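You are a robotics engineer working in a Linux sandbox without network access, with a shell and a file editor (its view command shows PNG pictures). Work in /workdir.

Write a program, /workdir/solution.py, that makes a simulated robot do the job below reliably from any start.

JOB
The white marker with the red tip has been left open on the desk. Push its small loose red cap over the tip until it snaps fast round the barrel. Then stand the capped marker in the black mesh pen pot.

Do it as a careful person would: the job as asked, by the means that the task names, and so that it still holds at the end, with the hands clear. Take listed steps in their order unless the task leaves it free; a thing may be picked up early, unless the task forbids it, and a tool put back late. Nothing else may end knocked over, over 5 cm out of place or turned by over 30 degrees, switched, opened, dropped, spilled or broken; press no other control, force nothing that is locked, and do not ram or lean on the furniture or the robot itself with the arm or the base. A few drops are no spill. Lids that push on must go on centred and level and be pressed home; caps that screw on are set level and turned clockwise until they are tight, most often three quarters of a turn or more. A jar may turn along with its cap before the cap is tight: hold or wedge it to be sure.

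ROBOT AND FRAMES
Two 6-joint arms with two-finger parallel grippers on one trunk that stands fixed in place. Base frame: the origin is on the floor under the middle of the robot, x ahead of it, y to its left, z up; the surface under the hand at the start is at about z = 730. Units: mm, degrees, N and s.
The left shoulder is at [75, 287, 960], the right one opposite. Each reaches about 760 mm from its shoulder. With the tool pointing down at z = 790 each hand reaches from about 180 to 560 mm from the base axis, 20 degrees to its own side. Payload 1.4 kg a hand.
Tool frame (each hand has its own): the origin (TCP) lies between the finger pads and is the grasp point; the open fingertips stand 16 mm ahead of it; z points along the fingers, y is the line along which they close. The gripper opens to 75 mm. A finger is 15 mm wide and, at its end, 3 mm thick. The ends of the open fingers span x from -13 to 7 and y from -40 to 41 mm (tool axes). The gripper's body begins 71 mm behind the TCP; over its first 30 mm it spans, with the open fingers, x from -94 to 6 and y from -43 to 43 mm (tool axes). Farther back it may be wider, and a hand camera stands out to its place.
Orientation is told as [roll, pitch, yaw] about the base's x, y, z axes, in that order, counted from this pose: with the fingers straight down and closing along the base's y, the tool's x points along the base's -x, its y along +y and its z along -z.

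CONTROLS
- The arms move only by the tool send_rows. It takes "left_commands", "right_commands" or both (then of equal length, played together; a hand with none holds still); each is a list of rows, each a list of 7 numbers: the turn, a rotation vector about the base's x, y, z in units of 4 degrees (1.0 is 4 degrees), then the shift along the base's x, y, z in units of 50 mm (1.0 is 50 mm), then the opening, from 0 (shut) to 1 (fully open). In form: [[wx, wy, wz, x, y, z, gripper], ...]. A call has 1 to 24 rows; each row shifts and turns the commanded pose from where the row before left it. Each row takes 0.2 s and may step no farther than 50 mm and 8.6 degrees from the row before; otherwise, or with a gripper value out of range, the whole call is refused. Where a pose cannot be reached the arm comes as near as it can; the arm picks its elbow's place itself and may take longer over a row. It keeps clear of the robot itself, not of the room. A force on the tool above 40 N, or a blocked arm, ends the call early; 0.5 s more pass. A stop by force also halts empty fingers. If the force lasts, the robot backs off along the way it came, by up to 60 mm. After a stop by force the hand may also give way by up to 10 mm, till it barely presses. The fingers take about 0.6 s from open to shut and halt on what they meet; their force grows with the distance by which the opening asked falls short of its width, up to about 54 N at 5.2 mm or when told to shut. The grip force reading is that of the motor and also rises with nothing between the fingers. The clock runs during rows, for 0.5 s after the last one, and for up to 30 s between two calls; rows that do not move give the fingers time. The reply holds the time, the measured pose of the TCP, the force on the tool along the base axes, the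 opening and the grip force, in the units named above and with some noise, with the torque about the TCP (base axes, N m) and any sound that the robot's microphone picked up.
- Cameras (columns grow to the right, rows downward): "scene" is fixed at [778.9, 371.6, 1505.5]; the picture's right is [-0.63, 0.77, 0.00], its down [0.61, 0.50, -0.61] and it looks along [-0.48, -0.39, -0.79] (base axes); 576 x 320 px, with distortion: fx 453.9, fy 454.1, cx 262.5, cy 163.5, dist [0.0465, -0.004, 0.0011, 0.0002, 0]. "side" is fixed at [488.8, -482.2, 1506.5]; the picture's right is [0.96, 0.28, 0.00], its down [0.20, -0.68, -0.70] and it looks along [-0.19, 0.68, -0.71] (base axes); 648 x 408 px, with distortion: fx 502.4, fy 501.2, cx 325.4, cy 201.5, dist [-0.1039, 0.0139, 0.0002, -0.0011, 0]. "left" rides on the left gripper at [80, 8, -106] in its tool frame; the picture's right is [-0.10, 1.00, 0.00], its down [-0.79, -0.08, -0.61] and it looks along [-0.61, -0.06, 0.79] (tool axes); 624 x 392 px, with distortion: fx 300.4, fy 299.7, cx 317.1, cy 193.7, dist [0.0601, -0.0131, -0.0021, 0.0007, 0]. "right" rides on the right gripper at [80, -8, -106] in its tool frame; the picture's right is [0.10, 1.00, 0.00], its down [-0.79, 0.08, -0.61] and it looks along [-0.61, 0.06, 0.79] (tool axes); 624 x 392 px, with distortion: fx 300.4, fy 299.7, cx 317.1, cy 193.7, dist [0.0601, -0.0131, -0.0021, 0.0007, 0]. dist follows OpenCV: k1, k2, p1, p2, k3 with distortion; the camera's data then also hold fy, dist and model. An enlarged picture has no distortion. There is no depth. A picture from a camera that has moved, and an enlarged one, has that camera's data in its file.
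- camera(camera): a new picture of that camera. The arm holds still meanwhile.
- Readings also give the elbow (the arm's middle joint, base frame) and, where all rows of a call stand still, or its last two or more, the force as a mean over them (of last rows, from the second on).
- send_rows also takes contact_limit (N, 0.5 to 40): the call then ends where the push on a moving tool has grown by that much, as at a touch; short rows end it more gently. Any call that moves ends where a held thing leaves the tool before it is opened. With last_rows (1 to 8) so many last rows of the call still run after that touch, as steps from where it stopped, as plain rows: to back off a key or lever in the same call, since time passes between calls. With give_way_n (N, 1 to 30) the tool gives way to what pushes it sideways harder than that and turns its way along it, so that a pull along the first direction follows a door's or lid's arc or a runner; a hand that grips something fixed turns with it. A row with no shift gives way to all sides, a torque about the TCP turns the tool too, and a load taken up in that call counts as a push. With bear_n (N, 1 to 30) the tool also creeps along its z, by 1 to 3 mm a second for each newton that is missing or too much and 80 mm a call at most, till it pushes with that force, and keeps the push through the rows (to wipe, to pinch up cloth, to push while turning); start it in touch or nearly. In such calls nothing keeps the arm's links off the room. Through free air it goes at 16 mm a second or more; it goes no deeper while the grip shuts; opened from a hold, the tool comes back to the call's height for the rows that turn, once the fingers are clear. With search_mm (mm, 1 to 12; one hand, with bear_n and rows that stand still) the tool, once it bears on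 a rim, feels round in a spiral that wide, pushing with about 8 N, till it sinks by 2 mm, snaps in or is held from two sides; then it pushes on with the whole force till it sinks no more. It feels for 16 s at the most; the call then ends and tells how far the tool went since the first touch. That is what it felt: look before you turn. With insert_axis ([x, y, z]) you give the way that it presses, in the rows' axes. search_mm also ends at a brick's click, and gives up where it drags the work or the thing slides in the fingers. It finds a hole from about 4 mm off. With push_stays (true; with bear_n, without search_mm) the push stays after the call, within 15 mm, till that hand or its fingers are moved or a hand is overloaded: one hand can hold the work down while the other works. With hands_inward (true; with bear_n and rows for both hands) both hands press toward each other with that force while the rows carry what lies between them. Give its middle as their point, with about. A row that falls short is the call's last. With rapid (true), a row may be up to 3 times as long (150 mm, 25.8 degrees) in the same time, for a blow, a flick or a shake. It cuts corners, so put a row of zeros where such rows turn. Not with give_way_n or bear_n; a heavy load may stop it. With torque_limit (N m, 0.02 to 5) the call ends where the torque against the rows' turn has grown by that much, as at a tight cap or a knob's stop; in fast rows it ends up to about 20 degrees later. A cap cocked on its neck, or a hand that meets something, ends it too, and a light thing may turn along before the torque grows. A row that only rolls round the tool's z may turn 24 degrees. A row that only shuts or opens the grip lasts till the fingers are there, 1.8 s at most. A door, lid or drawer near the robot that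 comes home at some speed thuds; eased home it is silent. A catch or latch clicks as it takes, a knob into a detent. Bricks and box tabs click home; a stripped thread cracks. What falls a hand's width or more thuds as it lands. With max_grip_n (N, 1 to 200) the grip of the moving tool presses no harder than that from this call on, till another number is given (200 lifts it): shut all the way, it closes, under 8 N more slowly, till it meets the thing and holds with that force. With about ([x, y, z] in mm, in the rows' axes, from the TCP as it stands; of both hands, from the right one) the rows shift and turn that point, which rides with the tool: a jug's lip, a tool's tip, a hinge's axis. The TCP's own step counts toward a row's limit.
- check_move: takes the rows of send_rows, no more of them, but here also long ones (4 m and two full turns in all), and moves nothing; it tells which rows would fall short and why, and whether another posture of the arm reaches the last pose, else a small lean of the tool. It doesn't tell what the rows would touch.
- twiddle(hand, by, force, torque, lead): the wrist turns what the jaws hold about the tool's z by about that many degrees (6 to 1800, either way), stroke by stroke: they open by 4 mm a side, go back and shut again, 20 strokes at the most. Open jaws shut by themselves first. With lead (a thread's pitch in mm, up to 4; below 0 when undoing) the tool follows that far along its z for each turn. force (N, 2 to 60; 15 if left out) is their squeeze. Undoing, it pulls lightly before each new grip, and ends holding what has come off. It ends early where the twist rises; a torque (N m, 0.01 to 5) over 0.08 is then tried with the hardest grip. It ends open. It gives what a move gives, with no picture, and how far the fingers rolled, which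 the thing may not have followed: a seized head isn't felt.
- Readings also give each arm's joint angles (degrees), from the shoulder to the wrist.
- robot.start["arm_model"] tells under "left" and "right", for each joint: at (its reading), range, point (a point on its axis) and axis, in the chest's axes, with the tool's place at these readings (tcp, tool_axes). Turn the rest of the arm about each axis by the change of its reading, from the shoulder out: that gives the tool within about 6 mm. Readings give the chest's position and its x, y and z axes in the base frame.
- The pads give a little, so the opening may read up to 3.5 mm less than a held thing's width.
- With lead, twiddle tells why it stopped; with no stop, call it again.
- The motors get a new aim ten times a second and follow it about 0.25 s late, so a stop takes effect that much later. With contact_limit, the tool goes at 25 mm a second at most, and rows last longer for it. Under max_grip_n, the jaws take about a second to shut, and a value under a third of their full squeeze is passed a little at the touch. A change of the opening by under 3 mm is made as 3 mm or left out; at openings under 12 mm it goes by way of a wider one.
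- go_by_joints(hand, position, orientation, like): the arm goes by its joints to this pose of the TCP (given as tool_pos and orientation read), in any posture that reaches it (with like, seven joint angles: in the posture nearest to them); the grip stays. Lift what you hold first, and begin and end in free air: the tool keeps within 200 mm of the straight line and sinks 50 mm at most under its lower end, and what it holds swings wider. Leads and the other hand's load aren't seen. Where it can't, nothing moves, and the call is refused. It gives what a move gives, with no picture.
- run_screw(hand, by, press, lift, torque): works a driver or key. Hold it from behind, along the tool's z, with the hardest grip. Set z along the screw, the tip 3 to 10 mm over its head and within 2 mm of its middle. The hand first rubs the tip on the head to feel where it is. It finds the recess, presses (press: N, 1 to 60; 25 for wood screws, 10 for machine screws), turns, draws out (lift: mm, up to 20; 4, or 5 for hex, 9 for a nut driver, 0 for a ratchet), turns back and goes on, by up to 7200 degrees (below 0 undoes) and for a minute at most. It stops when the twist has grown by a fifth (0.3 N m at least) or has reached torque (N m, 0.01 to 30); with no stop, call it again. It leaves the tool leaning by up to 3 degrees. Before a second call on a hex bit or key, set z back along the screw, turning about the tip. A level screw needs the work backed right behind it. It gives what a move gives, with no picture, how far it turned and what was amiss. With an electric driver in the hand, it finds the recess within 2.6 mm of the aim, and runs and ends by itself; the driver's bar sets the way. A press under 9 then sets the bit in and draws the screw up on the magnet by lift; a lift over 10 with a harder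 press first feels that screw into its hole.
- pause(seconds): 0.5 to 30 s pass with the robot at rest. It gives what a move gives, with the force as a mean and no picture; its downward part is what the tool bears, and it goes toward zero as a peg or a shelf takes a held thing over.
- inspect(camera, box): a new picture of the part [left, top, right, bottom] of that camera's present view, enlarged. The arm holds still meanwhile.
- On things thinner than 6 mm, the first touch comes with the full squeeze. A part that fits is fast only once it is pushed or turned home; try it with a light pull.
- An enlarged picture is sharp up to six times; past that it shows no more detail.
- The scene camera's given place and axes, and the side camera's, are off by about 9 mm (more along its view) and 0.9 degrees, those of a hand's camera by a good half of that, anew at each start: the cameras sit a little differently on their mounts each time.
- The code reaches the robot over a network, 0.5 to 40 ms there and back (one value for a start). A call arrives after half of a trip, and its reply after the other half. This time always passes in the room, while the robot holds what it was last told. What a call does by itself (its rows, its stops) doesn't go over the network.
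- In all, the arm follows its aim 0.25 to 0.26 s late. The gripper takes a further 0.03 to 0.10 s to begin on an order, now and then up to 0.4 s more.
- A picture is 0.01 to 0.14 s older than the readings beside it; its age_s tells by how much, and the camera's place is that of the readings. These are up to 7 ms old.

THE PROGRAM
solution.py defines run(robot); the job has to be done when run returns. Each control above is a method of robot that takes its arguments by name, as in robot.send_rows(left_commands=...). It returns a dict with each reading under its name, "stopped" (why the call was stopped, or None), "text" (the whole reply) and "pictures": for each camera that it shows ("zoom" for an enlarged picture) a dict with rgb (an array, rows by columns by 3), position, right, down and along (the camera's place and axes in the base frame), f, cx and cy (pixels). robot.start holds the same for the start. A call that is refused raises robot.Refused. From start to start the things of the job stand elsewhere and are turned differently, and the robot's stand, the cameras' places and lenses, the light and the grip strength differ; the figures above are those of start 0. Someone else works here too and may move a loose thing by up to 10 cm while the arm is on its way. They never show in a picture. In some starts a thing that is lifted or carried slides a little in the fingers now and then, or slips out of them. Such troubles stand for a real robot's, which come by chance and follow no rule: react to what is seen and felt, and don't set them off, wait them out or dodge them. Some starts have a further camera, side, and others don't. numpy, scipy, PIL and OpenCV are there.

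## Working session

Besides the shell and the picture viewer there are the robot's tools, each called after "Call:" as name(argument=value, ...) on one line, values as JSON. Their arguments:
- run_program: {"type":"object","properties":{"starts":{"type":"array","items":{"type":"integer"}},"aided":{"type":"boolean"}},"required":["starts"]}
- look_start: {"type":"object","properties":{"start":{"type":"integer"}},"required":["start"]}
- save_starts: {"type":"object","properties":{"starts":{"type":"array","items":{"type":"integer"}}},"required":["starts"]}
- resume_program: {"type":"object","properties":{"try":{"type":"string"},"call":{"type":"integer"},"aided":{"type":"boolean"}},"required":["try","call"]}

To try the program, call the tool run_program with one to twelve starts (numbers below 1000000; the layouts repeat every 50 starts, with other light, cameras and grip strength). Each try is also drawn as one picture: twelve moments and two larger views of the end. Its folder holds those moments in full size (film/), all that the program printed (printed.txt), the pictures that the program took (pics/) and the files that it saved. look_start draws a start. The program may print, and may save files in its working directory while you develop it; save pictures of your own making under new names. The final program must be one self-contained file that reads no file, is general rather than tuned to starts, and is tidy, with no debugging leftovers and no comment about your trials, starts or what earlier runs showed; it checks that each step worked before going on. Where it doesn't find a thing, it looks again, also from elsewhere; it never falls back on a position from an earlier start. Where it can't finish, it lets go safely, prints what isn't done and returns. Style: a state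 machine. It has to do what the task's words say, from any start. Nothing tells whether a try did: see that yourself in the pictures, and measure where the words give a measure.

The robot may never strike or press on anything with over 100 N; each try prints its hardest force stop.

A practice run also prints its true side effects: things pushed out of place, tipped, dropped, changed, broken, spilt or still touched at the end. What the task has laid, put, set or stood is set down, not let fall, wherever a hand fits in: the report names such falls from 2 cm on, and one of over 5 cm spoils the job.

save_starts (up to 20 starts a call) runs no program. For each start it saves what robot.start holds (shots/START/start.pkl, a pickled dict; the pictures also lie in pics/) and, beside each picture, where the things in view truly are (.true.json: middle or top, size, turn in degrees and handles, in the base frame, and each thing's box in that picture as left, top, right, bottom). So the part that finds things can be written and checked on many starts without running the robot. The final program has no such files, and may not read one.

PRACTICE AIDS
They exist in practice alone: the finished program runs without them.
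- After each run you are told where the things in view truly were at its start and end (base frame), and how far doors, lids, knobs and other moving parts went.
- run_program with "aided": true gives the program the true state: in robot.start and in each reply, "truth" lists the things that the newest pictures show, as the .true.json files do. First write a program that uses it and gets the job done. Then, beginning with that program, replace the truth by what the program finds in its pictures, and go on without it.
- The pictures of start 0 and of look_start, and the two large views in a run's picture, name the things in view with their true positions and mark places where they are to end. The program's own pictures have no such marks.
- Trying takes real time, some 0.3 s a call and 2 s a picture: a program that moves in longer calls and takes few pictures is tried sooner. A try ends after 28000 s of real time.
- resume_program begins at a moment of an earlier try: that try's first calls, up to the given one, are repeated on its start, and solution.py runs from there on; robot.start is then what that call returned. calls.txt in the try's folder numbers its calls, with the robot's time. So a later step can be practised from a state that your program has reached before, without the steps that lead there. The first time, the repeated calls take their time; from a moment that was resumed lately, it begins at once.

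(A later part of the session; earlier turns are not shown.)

View /workdir/runs/035_start93/film.png

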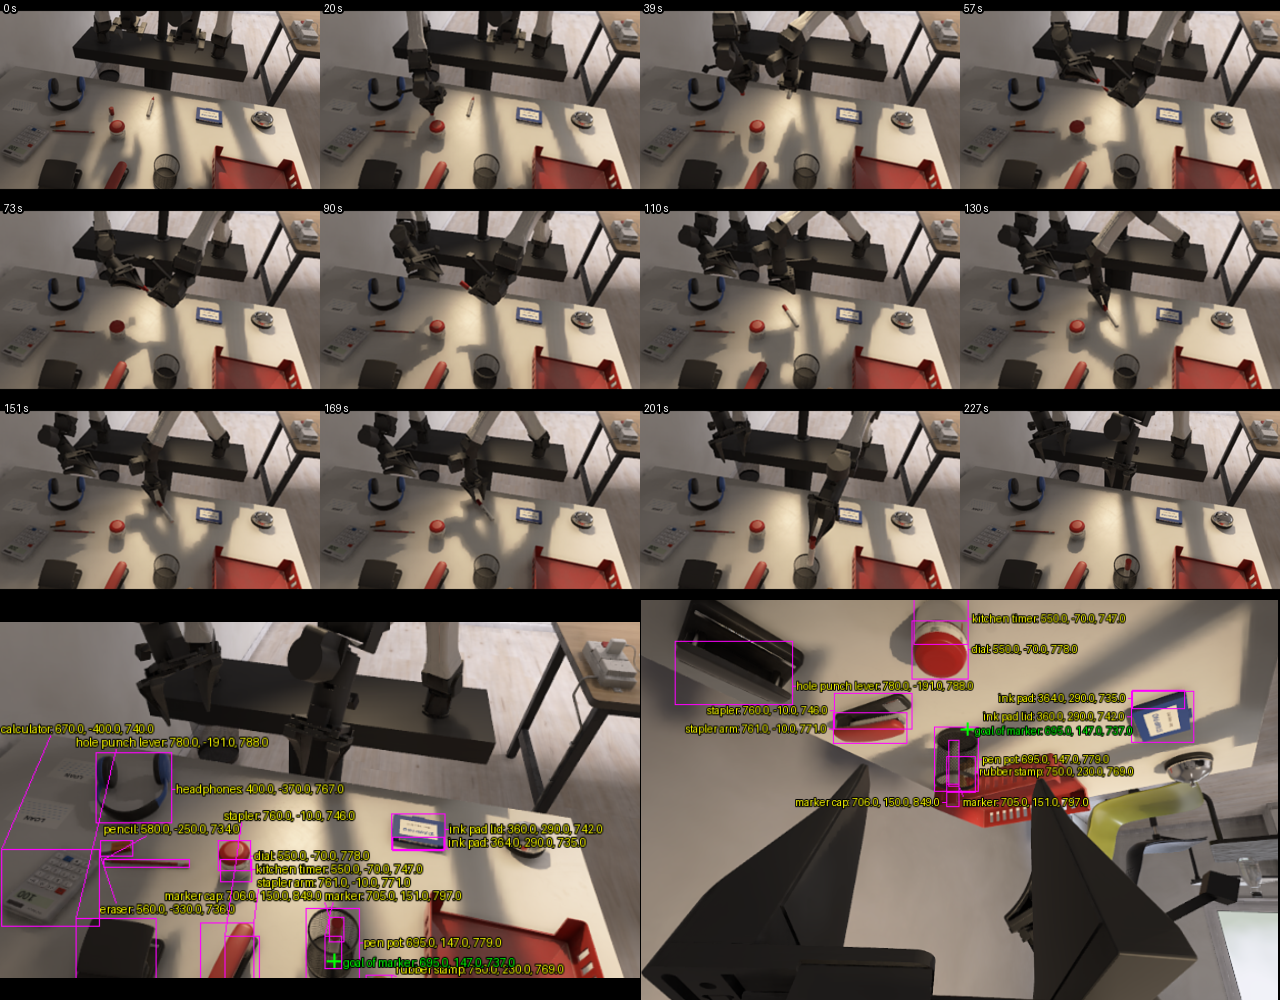

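Call:
run_program(starts=[103,104,105,106,107,108,109,110,111,112,113,114])

```text
start 103: the program ran to its end; ended at 245 s after 203 calls; force stops 0; side effects: none; picture: runs/036_start103/film.png
truly, at the start (base frame, mm): marker middle [416.0, -21.0, 739.0], turned -90.0 degrees; pen pot middle [553.0, 8.0, 779.0], turned 108.0 degrees; marker cap middle [500.0, -182.0, 750.0], turned -90.0 degrees; ink pad lid middle [410.0, 240.0, 742.0], turned to -0.0 degrees (shut 0.0, open 170.0); ink pad middle [414.0, 240.0, 735.0], turned -90.0 degrees; dial middle [600.0, -120.0, 778.0], turned to 0.0 degrees (shut 0.0, open 355.0); headphones middle [450.0, -420.0, 767.0], turned -70.0 degrees; kitchen timer middle [600.0, -120.0, 747.0], turned -90.0 degrees
truly, at the end (base frame, mm): marker middle [560.0, 7.0, 797.0], turned -15.0 degrees; pen pot middle [553.0, 8.0, 779.0], turned 108.0 degrees; marker cap middle [561.0, 7.0, 849.0], turned 21.0 degrees; headphones middle [450.0, -420.0, 767.0], turned -70.0 degrees; dial middle [600.0, -120.0, 778.0], turned to 0.0 degrees (shut 0.0, open 355.0); eraser middle [610.0, -380.0, 736.0], turned -65.0 degrees; kitchen timer middle [600.0, -120.0, 747.0], turned -90.0 degrees; pencil middle [630.0, -300.0, 734.0], turned -80.0 degrees; ink pad lid middle [410.0, 240.0, 742.0], turned to -0.0 degrees (shut 0.0, open 170.0); ink pad middle [414.0, 240.0, 735.0], turned -90.0 degrees; loan card middle [400.0, -600.0, 730.0], turned -90.0 degrees; loan card middle [550.0, -600.0, 730.0], turned -90.0 degrees; calculator middle [720.0, -450.0, 740.0], turned -98.0 degrees
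truly, parts that move: ink pad lid turns from 0 (shut) to 170 (open) degrees: -0 at the start, -0 to -0 on the way, -0 at the end; dial turns from 0 (shut) to 355 (open) degrees: 0 at the start, 0 to 0 on the way, 0 at the end; hole punch lever turns from 0 (shut) to 16 (open) degrees: -0 at the start, -0 to -0 on the way, -0 at the end; stapler arm turns from 0 (shut) to 9 (open) degrees: -0 at the start, -0 to -0 on the way, -0 at the end
Done: the capped marker stands in the pot.

start 104: the program ran to its end; ended at 196 s after 168 calls; force stops 0; side effects: none; picture: runs/036_start104/film.png
truly, at the start (base frame, mm): marker middle [367.0, 29.0, 739.0], turned -90.0 degrees; pen pot middle [621.0, 153.0, 779.0], turned 91.0 degrees; marker cap middle [450.0, -132.0, 750.0], turned -90.0 degrees; ink pad lid middle [360.0, 290.0, 742.0], turned to -0.0 degrees (shut 0.0, open 170.0); ink pad middle [364.0, 290.0, 735.0], turned -90.0 degrees; headphones middle [400.0, -370.0, 767.0], turned -70.0 degrees; dial middle [550.0, -70.0, 778.0], turned to 0.0 degrees (shut 0.0, open 355.0); kitchen timer middle [550.0, -70.0, 747.0], turned -90.0 degrees; pencil middle [580.0, -250.0, 734.0], turned -80.0 degrees; eraser middle [560.0, -330.0, 736.0], turned -65.0 degrees; desk bell middle [340.0, 510.0, 761.0], turned -90.0 degrees
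truly, at the end (base frame, mm): marker middle [629.0, 150.0, 797.0], turned 34.0 degrees; pen pot middle [621.0, 153.0, 779.0], turned 91.0 degrees; dial middle [550.0, -70.0, 778.0], turned to 0.0 degrees (shut 0.0, open 355.0); marker cap middle [630.0, 151.0, 849.0], turned 35.0 degrees; kitchen timer middle [550.0, -70.0, 747.0], turned -90.0 degrees; pencil middle [580.0, -250.0, 734.0], turned -80.0 degrees; eraser middle [560.0, -330.0, 736.0], turned -65.0 degrees; ink pad lid middle [360.0, 290.0, 742.0], turned to -0.0 degrees (shut 0.0, open 170.0); ink pad middle [364.0, 290.0, 735.0], turned -90.0 degrees; headphones middle [400.0, -370.0, 767.0], turned -70.0 degrees; hole punch lever middle [780.0, -191.0, 788.0], turned to -0.0 degrees (shut 0.0, open 16.0); stapler arm middle [761.0, -10.0, 771.0], turned to -0.0 degrees (shut 0.0, open 9.0); calculator middle [670.0, -400.0, 740.0], turned -98.0 degrees; hole punch middle [790.0, -190.0, 749.0], turned -85.0 degrees; stapler middle [760.0, -10.0, 746.0], turned -10.0 degrees; rubber stamp middle [750.0, 230.0, 769.0], turned 0.0 degrees
truly, parts that move: ink pad lid turns from 0 (shut) to 170 (open) degrees: -0 at the start, -0 to -0 on the way, -0 at the end; dial turns from 0 (shut) to 355 (open) degrees: 0 at the start, 0 to 0 on the way, 0 at the end; stapler arm turns from 0 (shut) to 9 (open) degrees: -0 at the start, -0 to -0 on the way, -0 at the end; hole punch lever turns from 0 (shut) to 16 (open) degrees: -0 at the start, -0 to -0 on the way, -0 at the end
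Done: the capped marker stands in the pot.

start 105: the program ran to its end; ended at 173 s after 154 calls; force stops 0; side effects: none; picture: runs/036_start105/film.png
truly, at the start (base frame, mm): marker middle [367.0, 29.0, 739.0], turned -90.0 degrees; pen pot middle [499.0, 55.0, 779.0], turned -72.0 degrees; marker cap middle [450.0, -132.0, 750.0], turned -90.0 degrees; ink pad lid middle [360.0, 290.0, 742.0], turned to -0.0 degrees (shut 0.0, open 170.0); ink pad middle [364.0, 290.0, 735.0], turned -90.0 degrees; dial middle [550.0, -70.0, 778.0], turned to 0.0 degrees (shut 0.0, open 355.0); headphones middle [400.0, -370.0, 767.0], turned -70.0 degrees; kitchen timer middle [550.0, -70.0, 747.0], turned -90.0 degrees
truly, at the end (base frame, mm): marker middle [512.0, 56.0, 797.0], turned 154.0 degrees; pen pot middle [499.0, 55.0, 779.0], turned -72.0 degrees; marker cap middle [513.0, 56.0, 849.0], turned 21.0 degrees; headphones middle [400.0, -370.0, 767.0], turned -70.0 degrees; dial middle [550.0, -70.0, 778.0], turned to 0.0 degrees (shut 0.0, open 355.0); kitchen timer middle [550.0, -70.0, 747.0], turned -90.0 degrees; pencil middle [580.0, -250.0, 734.0], turned -80.0 degrees; ink pad lid middle [360.0, 290.0, 742.0], turned to -0.0 degrees (shut 0.0, open 170.0); eraser middle [560.0, -330.0, 736.0], turned -65.0 degrees; ink pad middle [364.0, 290.0, 735.0], turned -90.0 degrees; loan card middle [350.0, -550.0, 730.0], turned -90.0 degrees; calculator middle [670.0, -400.0, 740.0], turned -98.0 degrees
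truly, parts that move: ink pad lid turns from 0 (shut) to 170 (open) degrees: -0 at the start, -0 to -0 on the way, -0 at the end; dial turns from 0 (shut) to 355 (open) degrees: 0 at the start, 0 to 0 on the way, 0 at the end; hole punch lever turns from 0 (shut) to 16 (open) degrees: -0 at the start, -0 to -0 on the way, -0 at the end; stapler arm turns from 0 (shut) to 9 (open) degrees: -0 at the start, -0 to -0 on the way, -0 at the end
Done: the capped marker stands in the pot.

start 106: the program ran to its end; ended at 177 s after 157 calls; force stops 0; side effects: none; picture: runs/036_start106/film.png
truly, at the start (base frame, mm): marker middle [366.0, -21.0, 739.0], turned -90.0 degrees; pen pot middle [626.0, 30.0, 779.0], turned 176.0 degrees; marker cap middle [450.0, -182.0, 750.0], turned -90.0 degrees; headphones middle [400.0, -420.0, 767.0], turned -70.0 degrees; ink pad lid middle [360.0, 240.0, 742.0], turned to -0.0 degrees (shut 0.0, open 170.0); dial middle [550.0, -120.0, 778.0], turned to 0.0 degrees (shut 0.0, open 355.0); ink pad middle [364.0, 240.0, 735.0], turned -90.0 degrees; kitchen timer middle [550.0, -120.0, 747.0], turned -90.0 degrees; pencil middle [580.0, -300.0, 734.0], turned -80.0 degrees; eraser middle [560.0, -380.0, 736.0], turned -65.0 degrees
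truly, at the end (base frame, mm): marker middle [634.0, 32.0, 797.0], turned 78.0 degrees; pen pot middle [626.0, 30.0, 779.0], turned 177.0 degrees; dial middle [550.0, -120.0, 778.0], turned to 0.0 degrees (shut 0.0, open 355.0); kitchen timer middle [550.0, -120.0, 747.0], turned -90.0 degrees; marker cap middle [635.0, 30.0, 849.0], turned -71.0 degrees; pencil middle [580.0, -300.0, 734.0], turned -80.0 degrees; eraser middle [560.0, -380.0, 736.0], turned -65.0 degrees; hole punch lever middle [780.0, -241.0, 788.0], turned to -0.0 degrees (shut 0.0, open 16.0); stapler arm middle [761.0, -60.0, 771.0], turned to -0.0 degrees (shut 0.0, open 9.0); headphones middle [400.0, -420.0, 767.0], turned -70.0 degrees; ink pad lid middle [360.0, 240.0, 742.0], turned to -0.0 degrees (shut 0.0, open 170.0); hole punch middle [790.0, -240.0, 749.0], turned -85.0 degrees; stapler middle [760.0, -60.0, 746.0], turned -10.0 degrees; ink pad middle [364.0, 240.0, 735.0], turned -90.0 degrees; calculator middle [670.0, -450.0, 740.0], turned -98.0 degrees; rubber stamp middle [750.0, 180.0, 769.0], turned 0.0 degrees
truly, parts that move: ink pad lid turns from 0 (shut) to 170 (open) degrees: -0 at the start, -0 to -0 on the way, -0 at the end; dial turns from 0 (shut) to 355 (open) degrees: 0 at the start, 0 to 0 on the way, 0 at the end; hole punch lever turns from 0 (shut) to 16 (open) degrees: -0 at the start, -0 to -0 on the way, -0 at the end; stapler arm turns from 0 (shut) to 9 (open) degrees: -0 at the start, -0 to -0 on the way, -0 at the end
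Done: the capped marker stands in the pot.

start 107: the program ran to its end; ended at 221 s after 191 calls; force stops 0; side effects: none; picture: runs/036_start107/film.png
truly, at the start (base frame, mm): marker middle [366.0, -21.0, 739.0], turned -90.0 degrees; pen pot middle [614.0, 88.0, 779.0], turned 69.0 degrees; ink pad lid middle [360.0, 240.0, 742.0], turned to -0.0 degrees (shut 0.0, open 170.0); ink pad middle [364.0, 240.0, 735.0], turned -90.0 degrees; marker cap middle [450.0, -182.0, 750.0], turned -90.0 degrees; dial middle [550.0, -120.0, 778.0], turned to 0.0 degrees (shut 0.0, open 355.0); kitchen timer middle [550.0, -120.0, 747.0], turned -90.0 degrees; headphones middle [400.0, -420.0, 767.0], turned -70.0 degrees
truly, at the end (base frame, mm): marker middle [619.0, 86.0, 797.0], turned -54.0 degrees; pen pot middle [614.0, 88.0, 779.0], turned 69.0 degrees; marker cap middle [619.0, 85.0, 849.0], turned -68.0 degrees; dial middle [550.0, -120.0, 778.0], turned to 0.0 degrees (shut 0.0, open 355.0); kitchen timer middle [550.0, -120.0, 747.0], turned -90.0 degrees; ink pad lid middle [360.0, 240.0, 742.0], turned to -0.0 degrees (shut 0.0, open 170.0); pencil middle [580.0, -300.0, 734.0], turned -80.0 degrees; ink pad middle [364.0, 240.0, 735.0], turned -90.0 degrees; headphones middle [400.0, -420.0, 767.0], turned -70.0 degrees; eraser middle [560.0, -380.0, 736.0], turned -65.0 degrees; hole punch lever middle [780.0, -241.0, 788.0], turned to -0.0 degrees (shut 0.0, open 16.0); stapler arm middle [761.0, -60.0, 771.0], turned to -0.0 degrees (shut 0.0, open 9.0); calculator middle [670.0, -450.0, 740.0], turned -98.0 degrees; rubber stamp middle [750.0, 180.0, 769.0], turned 0.0 degrees; hole punch middle [790.0, -240.0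, 749.0], turned -85.0 degrees; stapler middle [760.0, -60.0, 746.0], turned -10.0 degrees
truly, parts that move: ink pad lid turns from 0 (shut) to 170 (open) degrees: -0 at the start, -0 to -0 on the way, -0 at the end; dial turns from 0 (shut) to 355 (open) degrees: 0 at the start, 0 to 0 on the way, 0 at the end; hole punch lever turns from 0 (shut) to 16 (open) degrees: -0 at the start, -0 to -0 on the way, -0 at the end; stapler arm turns from 0 (shut) to 9 (open) degrees: -0 at the start, -0 to -0 on the way, -0 at the end
Done: the capped marker stands in the pot.

start 108: the program ran to its end; ended at 188 s after 161 calls; force stops 0; side effects: none; picture: runs/036_start108/film.png
truly, at the start (base frame, mm): marker middle [417.0, 29.0, 739.0], turned -90.0 degrees; pen pot middle [649.0, 217.0, 779.0], turned 71.0 degrees; ink pad lid middle [410.0, 290.0, 742.0], turned to -0.0 degrees (shut 0.0, open 170.0); ink pad middle [414.0, 290.0, 735.0], turned -90.0 degrees; marker cap middle [500.0, -132.0, 750.0], turned -90.0 degrees; headphones middle [450.0, -370.0, 767.0], turned -70.0 degrees; dial middle [600.0, -70.0, 778.0], turned to 0.0 degrees (shut 0.0, open 355.0); desk bell middle [390.0, 510.0, 761.0], turned -90.0 degrees; kitchen timer middle [600.0, -70.0, 747.0], turned -90.0 degrees
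truly, at the end (base frame, mm): marker middle [656.0, 210.0, 797.0], turned 79.0 degrees; pen pot middle [649.0, 217.0, 779.0], turned 71.0 degrees; marker cap middle [656.0, 209.0, 849.0], turned -54.0 degrees; dial middle [600.0, -70.0, 778.0], turned to 0.0 degrees (shut 0.0, open 355.0); kitchen timer middle [600.0, -70.0, 747.0], turned -90.0 degrees; pencil middle [630.0, -250.0, 734.0], turned -80.0 degrees; ink pad lid middle [410.0, 290.0, 742.0], turned to -0.0 degrees (shut 0.0, open 170.0); ink pad middle [414.0, 290.0, 735.0], turned -90.0 degrees; eraser middle [610.0, -330.0, 736.0], turned -65.0 degrees; headphones middle [450.0, -370.0, 767.0], turned -70.0 degrees; hole punch lever middle [830.0, -191.0, 788.0], turned to -0.0 degrees (shut 0.0, open 16.0); rubber stamp middle [800.0, 230.0, 769.0], turned 0.0 degrees; calculator middle [720.0, -400.0, 740.0], turned -98.0 degrees; stapler arm middle [811.0, -10.0, 771.0], turned to -0.0 degrees (shut 0.0, open 9.0); hole punch middle [840.0, -190.0, 749.0], turned -85.0 degrees; stapler middle [810.0, -10.0, 746.0], turned -10.0 degrees
truly, parts that move: ink pad lid turns from 0 (shut) to 170 (open) degrees: -0 at the start, -0 to -0 on the way, -0 at the end; dial turns from 0 (shut) to 355 (open) degrees: 0 at the start, 0 to 0 on the way, 0 at the end; hole punch lever turns from 0 (shut) to 16 (open) degrees: -0 at the start, -0 to -0 on the way, -0 at the end; stapler arm turns from 0 (shut) to 9 (open) degrees: -0 at the start, -0 to -0 on the way, -0 at the end
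Done: the capped marker stands in the pot.

start 109: the program ran to its end; ended at 173 s after 147 calls; force stops 0; side effects: none; picture: runs/036_start109/film.png
truly, at the start (base frame, mm): marker middle [317.0, 79.0, 739.0], turned -90.0 degrees; pen pot middle [645.0, 193.0, 779.0], turned -110.0 degrees; ink pad lid middle [310.0, 340.0, 742.0], turned to -0.0 degrees (shut 0.0, open 170.0); marker cap middle [400.0, -82.0, 750.0], turned -90.0 degrees; ink pad middle [314.0, 340.0, 735.0], turned -90.0 degrees; dial middle [500.0, -20.0, 778.0], turned to 0.0 degrees (shut 0.0, open 355.0); kitchen timer middle [500.0, -20.0, 747.0], turned -90.0 degrees; headphones middle [350.0, -320.0, 767.0], turned -70.0 degrees; pencil middle [530.0, -200.0, 734.0], turned -80.0 degrees; desk bell middle [290.0, 560.0, 761.0], turned -90.0 degrees; eraser middle [510.0, -280.0, 736.0], turned -65.0 degrees
truly, at the end (base frame, mm): marker middle [651.0, 192.0, 797.0], turned 68.0 degrees; pen pot middle [645.0, 193.0, 779.0], turned -110.0 degrees; marker cap middle [652.0, 191.0, 849.0], turned -66.0 degrees; dial middle [500.0, -20.0, 778.0], turned to 0.0 degrees (shut 0.0, open 355.0); kitchen timer middle [500.0, -20.0, 747.0], turned -90.0 degrees; stapler arm middle [711.0, 40.0, 771.0], turned to -0.0 degrees (shut 0.0, open 9.0); headphones middle [350.0, -320.0, 767.0], turned -70.0 degrees; pencil middle [530.0, -200.0, 734.0], turned -80.0 degrees; ink pad lid middle [310.0, 340.0, 742.0], turned to -0.0 degrees (shut 0.0, open 170.0); rubber stamp middle [700.0, 280.0, 769.0], turned 0.0 degrees; eraser middle [510.0, -280.0, 736.0], turned -65.0 degrees; stapler middle [710.0, 40.0, 746.0], turned -10.0 degrees; ink pad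 middle [314.0, 340.0, 735.0], turned -90.0 degrees; hole punch lever middle [730.0, -141.0, 788.0], turned to -0.0 degrees (shut 0.0, open 16.0); calculator middle [620.0, -350.0, 740.0], turned -98.0 degrees; hole punch middle [740.0, -140.0, 749.0], turned -85.0 degrees
truly, parts that move: ink pad lid turns from 0 (shut) to 170 (open) degrees: -0 at the start, -0 to -0 on the way, -0 at the end; dial turns from 0 (shut) to 355 (open) degrees: 0 at the start, 0 to 0 on the way, 0 at the end; hole punch lever turns from 0 (shut) to 16 (open) degrees: -0 at the start, -0 to -0 on the way, -0 at the end; stapler arm turns from 0 (shut) to 9 (open) degrees: -0 at the start, -0 to -0 on the way, -0 at the end
Done: the capped marker stands in the pot.

start 110: the program ran to its end; ended at 184 s after 152 calls; force stops 0; side effects: none; picture: runs/036_start110/film.png
truly, at the start (base frame, mm): marker middle [366.0, -21.0, 739.0], turned -90.0 degrees; pen pot middle [458.0, 180.0, 779.0], turned -88.0 degrees; ink pad lid middle [360.0, 240.0, 742.0], turned to -0.0 degrees (shut 0.0, open 170.0); marker cap middle [450.0, -182.0, 750.0], turned -90.0 degrees; ink pad middle [364.0, 240.0, 735.0], turned -90.0 degrees; dial middle [550.0, -120.0, 778.0], turned to 0.0 degrees (shut 0.0, open 355.0); kitchen timer middle [550.0, -120.0, 747.0], turned -90.0 degrees; headphones middle [400.0, -420.0, 767.0], turned -70.0 degrees
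truly, at the end (base frame, mm): marker middle [454.0, 174.0, 797.0], turned 31.0 degrees; pen pot middle [458.0, 180.0, 779.0], turned -88.0 degrees; marker cap middle [454.0, 173.0, 849.0], turned -94.0 degrees; ink pad lid middle [360.0, 240.0, 742.0], turned to -0.0 degrees (shut 0.0, open 170.0); ink pad middle [364.0, 240.0, 735.0], turned -90.0 degrees; desk bell middle [340.0, 460.0, 761.0], turned -90.0 degrees; dial middle [550.0, -120.0, 778.0], turned to 0.0 degrees (shut 0.0, open 355.0); kitchen timer middle [550.0, -120.0, 747.0], turned -90.0 degrees
truly, parts that move: ink pad lid turns from 0 (shut) to 170 (open) degrees: -0 at the start, -0 to -0 on the way, -0 at the end; dial turns from 0 (shut) to 355 (open) degrees: 0 at the start, 0 to 0 on the way, 0 at the end; hole punch lever turns from 0 (shut) to 16 (open) degrees: -0 at the start, -0 to -0 on the way, -0 at the end; stapler arm turns from 0 (shut) to 9 (open) degrees: -0 at the start, -0 to -0 on the way, -0 at the end
Done: the capped marker stands in the pot.

start 111: the program ran to its end; ended at 173 s after 148 calls; force stops 0; side effects: none; picture: runs/036_start111/film.png
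truly, at the start (base frame, mm): marker middle [417.0, 29.0, 739.0], turned -90.0 degrees; pen pot middle [645.0, 58.0, 779.0], turned 46.0 degrees; ink pad lid middle [410.0, 290.0, 742.0], turned to -0.0 degrees (shut 0.0, open 170.0); ink pad middle [414.0, 290.0, 735.0], turned -90.0 degrees; marker cap middle [500.0, -132.0, 750.0], turned -90.0 degrees; headphones middle [450.0, -370.0, 767.0], turned -70.0 degrees; dial middle [600.0, -70.0, 778.0], turned to 0.0 degrees (shut 0.0, open 355.0); kitchen timer middle [600.0, -70.0, 747.0], turned -90.0 degrees
truly, at the end (base frame, mm): marker middle [648.0, 49.0, 797.0], turned 71.0 degrees; pen pot middle [644.0, 58.0, 779.0], turned 46.0 degrees; marker cap middle [648.0, 48.0, 849.0], turned -69.0 degrees; dial middle [600.0, -70.0, 778.0], turned to 0.0 degrees (shut 0.0, open 355.0); kitchen timer middle [600.0, -70.0, 747.0], turned -90.0 degrees; pencil middle [630.0, -250.0, 734.0], turned -80.0 degrees; eraser middle [610.0, -330.0, 736.0], turned -65.0 degrees; headphones middle [450.0, -370.0, 767.0], turned -70.0 degrees; hole punch lever middle [830.0, -191.0, 788.0], turned to -0.0 degrees (shut 0.0, open 16.0); ink pad lid middle [410.0, 290.0, 742.0], turned to -0.0 degrees (shut 0.0, open 170.0); ink pad middle [414.0, 290.0, 735.0], turned -90.0 degrees; calculator middle [720.0, -400.0, 740.0], turned -98.0 degrees; stapler arm middle [811.0, -10.0, 771.0], turned to -0.0 degrees (shut 0.0, open 9.0); hole punch middle [840.0, -190.0, 749.0], turned -85.0 degrees; stapler middle [810.0, -10.0, 746.0], turned -10.0 degrees; loan card middle [550.0, -550.0, 730.0], turned -90.0 degrees
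truly, parts that move: ink pad lid turns from 0 (shut) to 170 (open) degrees: -0 at the start, -0 to -0 on the way, -0 at the end; dial turns from 0 (shut) to 355 (open) degrees: 0 at the start, 0 to 0 on the way, 0 at the end; hole punch lever turns from 0 (shut) to 16 (open) degrees: -0 at the start, -0 to -0 on the way, -0 at the end; stapler arm turns from 0 (shut) to 9 (open) degrees: -0 at the start, -0 to -0 on the way, -0 at the end
Done: the capped marker stands in the pot.

start 112: the program ran to its end; ended at 188 s after 165 calls; force stops 0; side effects: none; picture: runs/036_start112/film.png
truly, at the start (base frame, mm): marker middle [317.0, 29.0, 739.0], turned -90.0 degrees; pen pot middle [459.0, 156.0, 779.0], turned -8.0 degrees; marker cap middle [400.0, -132.0, 750.0], turned -90.0 degrees; ink pad lid middle [310.0, 290.0, 742.0], turned to -0.0 degrees (shut 0.0, open 170.0); ink pad middle [314.0, 290.0, 735.0], turned -90.0 degrees; dial middle [500.0, -70.0, 778.0], turned to 0.0 degrees (shut 0.0, open 355.0); kitchen timer middle [500.0, -70.0, 747.0], turned -90.0 degrees; headphones middle [350.0, -370.0, 767.0], turned -70.0 degrees; pencil middle [530.0, -250.0, 734.0], turned -80.0 degrees; eraser middle [510.0, -330.0, 736.0], turned -65.0 degrees; desk bell middle [290.0, 510.0, 761.0], turned -90.0 degrees
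truly, at the end (base frame, mm): marker middle [463.0, 140.0, 797.0], turned 103.0 degrees; pen pot middle [459.0, 156.0, 779.0], turned -8.0 degrees; dial middle [500.0, -70.0, 778.0], turned to 0.0 degrees (shut 0.0, open 355.0); marker cap middle [463.0, 139.0, 849.0], turned -63.0 degrees; kitchen timer middle [500.0, -70.0, 747.0], turned -90.0 degrees; ink pad lid middle [310.0, 290.0, 742.0], turned to -0.0 degrees (shut 0.0, open 170.0); ink pad middle [314.0, 290.0, 735.0], turned -90.0 degrees; pencil middle [530.0, -250.0, 734.0], turned -80.0 degrees; eraser middle [510.0, -330.0, 736.0], turned -65.0 degrees; stapler arm middle [711.0, -10.0, 771.0], turned to -0.0 degrees (shut 0.0, open 9.0); headphones middle [350.0, -370.0, 767.0], turned -70.0 degrees; hole punch lever middle [730.0, -191.0, 788.0], turned to -0.0 degrees (shut 0.0, open 16.0); stapler middle [710.0, -10.0, 746.0], turned -10.0 degrees; hole punch middle [740.0, -190.0, 749.0], turned -85.0 degrees
truly, parts that move: ink pad lid turns from 0 (shut) to 170 (open) degrees: -0 at the start, -0 to -0 on the way, -0 at the end; dial turns from 0 (shut) to 355 (open) degrees: 0 at the start, 0 to 0 on the way, 0 at the end; hole punch lever turns from 0 (shut) to 16 (open) degrees: -0 at the start, -0 to -0 on the way, -0 at the end; stapler arm turns from 0 (shut) to 9 (open) degrees: -0 at the start, -0 to -0 on the way, -0 at the end
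Done: the capped marker stands in the pot.

start 113: the program ran to its end; ended at 161 s after 132 calls; force stops 0; side effects: none; picture: runs/036_start113/film.png
truly, at the start (base frame, mm): marker middle [316.0, -21.0, 739.0], turned -90.0 degrees; pen pot middle [640.0, 47.0, 779.0], turned 34.0 degrees; marker cap middle [400.0, -182.0, 750.0], turned -90.0 degrees; ink pad lid middle [310.0, 240.0, 742.0], turned to -0.0 degrees (shut 0.0, open 170.0); ink pad middle [314.0, 240.0, 735.0], turned -90.0 degrees; dial middle [500.0, -120.0, 778.0], turned to 0.0 degrees (shut 0.0, open 355.0); headphones middle [350.0, -420.0, 767.0], turned -70.0 degrees; kitchen timer middle [500.0, -120.0, 747.0], turned -90.0 degrees; pencil middle [530.0, -300.0, 734.0], turned -80.0 degrees; eraser middle [510.0, -380.0, 736.0], turned -65.0 degrees
truly, at the end (base frame, mm): marker middle [648.0, 48.0, 797.0], turned 66.0 degrees; pen pot middle [639.0, 47.0, 779.0], turned 33.0 degrees; dial middle [500.0, -120.0, 778.0], turned to 0.0 degrees (shut 0.0, open 355.0); kitchen timer middle [500.0, -120.0, 747.0], turned -90.0 degrees; marker cap middle [648.0, 47.0, 849.0], turned -80.0 degrees; pencil middle [530.0, -300.0, 734.0], turned -80.0 degrees; eraser middle [510.0, -380.0, 736.0], turned -65.0 degrees; hole punch lever middle [730.0, -241.0, 788.0], turned to -0.0 degrees (shut 0.0, open 16.0); stapler arm middle [711.0, -60.0, 771.0], turned to -0.0 degrees (shut 0.0, open 9.0); hole punch middle [740.0, -240.0, 749.0], turned -85.0 degrees; headphones middle [350.0, -420.0, 767.0], turned -70.0 degrees; ink pad lid middle [310.0, 240.0, 742.0], turned to -0.0 degrees (shut 0.0, open 170.0); stapler middle [710.0, -60.0, 746.0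], turned -10.0 degrees; ink pad middle [314.0, 240.0, 735.0], turned -90.0 degrees; calculator middle [620.0, -450.0, 740.0], turned -98.0 degrees; rubber stamp middle [700.0, 180.0, 769.0], turned 0.0 degrees
truly, parts that move: ink pad lid turns from 0 (shut) to 170 (open) degrees: -0 at the start, -0 to -0 on the way, -0 at the end; dial turns from 0 (shut) to 355 (open) degrees: 0 at the start, 0 to 0 on the way, 0 at the end; hole punch lever turns from 0 (shut) to 16 (open) degrees: -0 at the start, -0 to -0 on the way, -0 at the end; stapler arm turns from 0 (shut) to 9 (open) degrees: -0 at the start, -0 to -0 on the way, -0 at the end
Done: the capped marker stands in the pot.

start 114: the program ran to its end; ended at 183 s after 147 calls; force stops 0; side effects: none; picture: runs/036_start114/film.png
truly, at the start (base frame, mm): marker middle [366.0, -21.0, 739.0], turned -90.0 degrees; pen pot middle [465.0, 176.0, 779.0], turned 29.0 degrees; marker cap middle [450.0, -182.0, 750.0], turned -90.0 degrees; ink pad lid middle [360.0, 240.0, 742.0], turned to -0.0 degrees (shut 0.0, open 170.0); ink pad middle [364.0, 240.0, 735.0], turned -90.0 degrees; dial middle [550.0, -120.0, 778.0], turned to 0.0 degrees (shut 0.0, open 355.0); kitchen timer middle [550.0, -120.0, 747.0], turned -90.0 degrees; headphones middle [400.0, -420.0, 767.0], turned -70.0 degrees; pencil middle [580.0, -300.0, 734.0], turned -80.0 degrees; eraser middle [560.0, -380.0, 736.0], turned -65.0 degrees
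truly, at the end (base frame, mm): marker middle [473.0, 167.0, 797.0], turned -9.0 degrees; pen pot middle [465.0, 176.0, 779.0], turned 29.0 degrees; marker cap middle [475.0, 168.0, 849.0], turned 31.0 degrees; ink pad lid middle [360.0, 240.0, 742.0], turned to -0.0 degrees (shut 0.0, open 170.0); ink pad middle [364.0, 240.0, 735.0], turned -90.0 degrees; dial middle [550.0, -120.0, 778.0], turned to 0.0 degrees (shut 0.0, open 355.0); headphones middle [400.0, -420.0, 767.0], turned -70.0 degrees; kitchen timer middle [550.0, -120.0, 747.0], turned -90.0 degrees; pencil middle [580.0, -300.0, 734.0], turned -80.0 degrees; eraser middle [560.0, -380.0, 736.0], turned -65.0 degrees; desk bell middle [340.0, 460.0, 761.0], turned -90.0 degrees; calculator middle [670.0, -450.0, 740.0], turned -98.0 degrees; hole punch lever middle [780.0, -241.0, 788.0], turned to -0.0 degrees (shut 0.0, open 16.0)
truly, parts that move: ink pad lid turns from 0 (shut) to 170 (open) degrees: -0 at the start, -0 to -0 on the way, -0 at the end; dial turns from 0 (shut) to 355 (open) degrees: 0 at the start, 0 to 0 on the way, 0 at the end; hole punch lever turns from 0 (shut) to 16 (open) degrees: -0 at the start, -0 to -0 on the way, -0 at the end; stapler arm turns from 0 (shut) to 9 (open) degrees: -0 at the start, -0 to -0 on the way, -0 at the end
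Done: the capped marker stands in the pot.
```

```bash
cd /workdir && python3 tools/rep.py 12
```

```text
036_start103 | Done | sight [0.81, 0.86] joint [0.85, 0.89, 0.9] snap 10.0 pot 0.91 0.8 0.86 0.77  over 0.98/4 | left 0.96 [  6.  -1. 119.] 5
     take_marker held marker 1.0 0.4 moved [ 0.7  0.3 -2.9] 12.9 in tool [17.   0.2  7.8] [ 0.92  0.   -0.39]
     line_up held cap 1.0 0.0 moved [ 0.6 -0.  -4.3] 7.7 in tool [ 6.9  0.  28.4] [-0.2   0.   -0.98]
     take_capped STOP stopped in row 7 (left hand): the held thing left the tool; the commanded pose is now the measured one
     take_capped SETBACK the capped marker slipped out of the fingers
036_start104 | Done | sight [0.84, 0.86] joint [0.91, 0.95] snap 10.0 pot 0.87 0.9 0.73 0.81  over 0.91/12 0.92/-1 | left 0.95 [ 12.  -2. 116.] 3
     take_marker held marker 0.97 0.6 moved [-3.6  0.6 -8.9] 34.1 in tool [15.2  0.4  7.9] [ 0.82  0.01 -0.57]
     take_marker SETBACK the marker slid in the fingers
036_start105 | Done | sight [0.69, 0.9] joint [0.87, 0.86] snap 10.0 pot 0.85 0.88 0.84 0.8  over 0.95/8 0.97/1 | left 0.94 [ 19.  -0. 115.] 8
     turn_round STOP stopped in row 16 (left hand): the held thing left the tool; the commanded pose is now the measured one
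     turn_round TEXT ['heard: thud, thud']
     turn_round SETBACK the capped marker slipped out of the fingers
036_start106 | Done | sight [0.75, 0.83] joint [0.83, 0.86, 0.88] snap 10.0 pot 0.89 0.87 0.86 0.81  over 1.0/16 1.0/0 | left 0.96 [ 17.   1. 114.] 10
     turn_round SHORT 22 [ -5.   6. -21.] [39.4 49.4 65.8 66.7 90.3 64.8]
036_start107 | Done | sight [0.0, 0.86] joint [0.9, 0.9, 0.91] snap 10.0 pot 0.93 0.86 0.88 0.83  over 0.68/6 | left 0.9 [ 14.  -2. 114.] 9
     take_marker held marker 0.88 0.71 moved [-15.9   0.3  -9.6] 75.6 in tool [ 7.8  0.3 11.4] [ 0.25  0.   -0.97]
     take_marker SETBACK the marker slid in the fingers
     take_marker SETBACK the marker lies where no hand can take it
     take_marker SETBACK the marker is no longer where it was seen
036_start108 | Done | sight [0.92, 0.97] joint [0.96, 0.91, 0.91] snap 10.0 pot 0.83 0.89 0.88 0.81  over 0.99/-1 | left 0.97 [ 11.  -6. 116.] 3
     turn_round MISSES [3.2, 8.8] [37.8 55.7 74.8 47.3 98.1 68.3] [ 7.2 -6.4 -1.2]
     turn_round MISSES [3.2, 8.8, 8.4] [38.  55.6 74.9 47.2 98.2 68.4] [ 2.8 -1.9 -2.7]
     lower SHORT 22 [ -4.  -1. -22.] [  8.9  26.1 126.3 -43.8  90.2   0.3]
036_start109 | Done | sight [0.79, 0.87] joint [0.87, 0.87, 0.91] snap 10.0 pot 0.86 0.89 0.88 0.81  over 0.96/13 0.95/2 | left 0.94 [ 12.   1. 115.] 4
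036_start110 | Done | sight [0.63, 0.9] joint [0.76, 0.93, 0.89] snap 10.0 pot 0.82 0.47 0.48 0.81 0.85 0.8  over 0.98/-27 0.96/0 | left 0.96 [ -1.  -5. 118.] 5
036_start111 | Done | sight [0.93, 0.93] joint [0.85, 0.9, 0.92] snap 10.0 pot 0.81 0.85 0.83 0.79  over 0.94/4 | left 0.95 [  9.  -9. 115.] 3
     turn_round SHORT 23 [ -5.   4. -22.] [35.5 48.3 67.9 65.7 90.5 60.4]
     lower SHORT 23 [ -4.   2. -23.] [ 22.8  33.4 114.8 -37.7  89.7   0.3]
036_start112 | Done | sight [0.0, 0.85] joint [0.88, 0.87] snap 13.0 pot 0.87 0.89 0.89 0.82  over 0.99/-1 | left 0.9 [  7. -16. 118.] 3
     take_marker SETBACK the marker is no longer where it was seen
     carry_to_pot held capped marker 0.99 0.0 moved [ 0.1 -0.2 -1.6] 8.8 in tool [26.1  0.4 13.9] [-0.99 -0.01 -0.17]
036_start113 | Done | sight [0.86, 0.87] joint [0.89, 0.85] snap 10.0 pot 0.89 0.87 0.87 0.83  over 1.0/12 1.0/2 | left 0.91 [ 14.   2. 116.] 5
036_start114 | Done | sight [0.86, 0.86] joint [0.93, 0.84] snap 10.0 pot 0.87 0.9 0.85 0.79  over 0.88/7 | left 0.94 [ 12.  -9. 117.] 4
```

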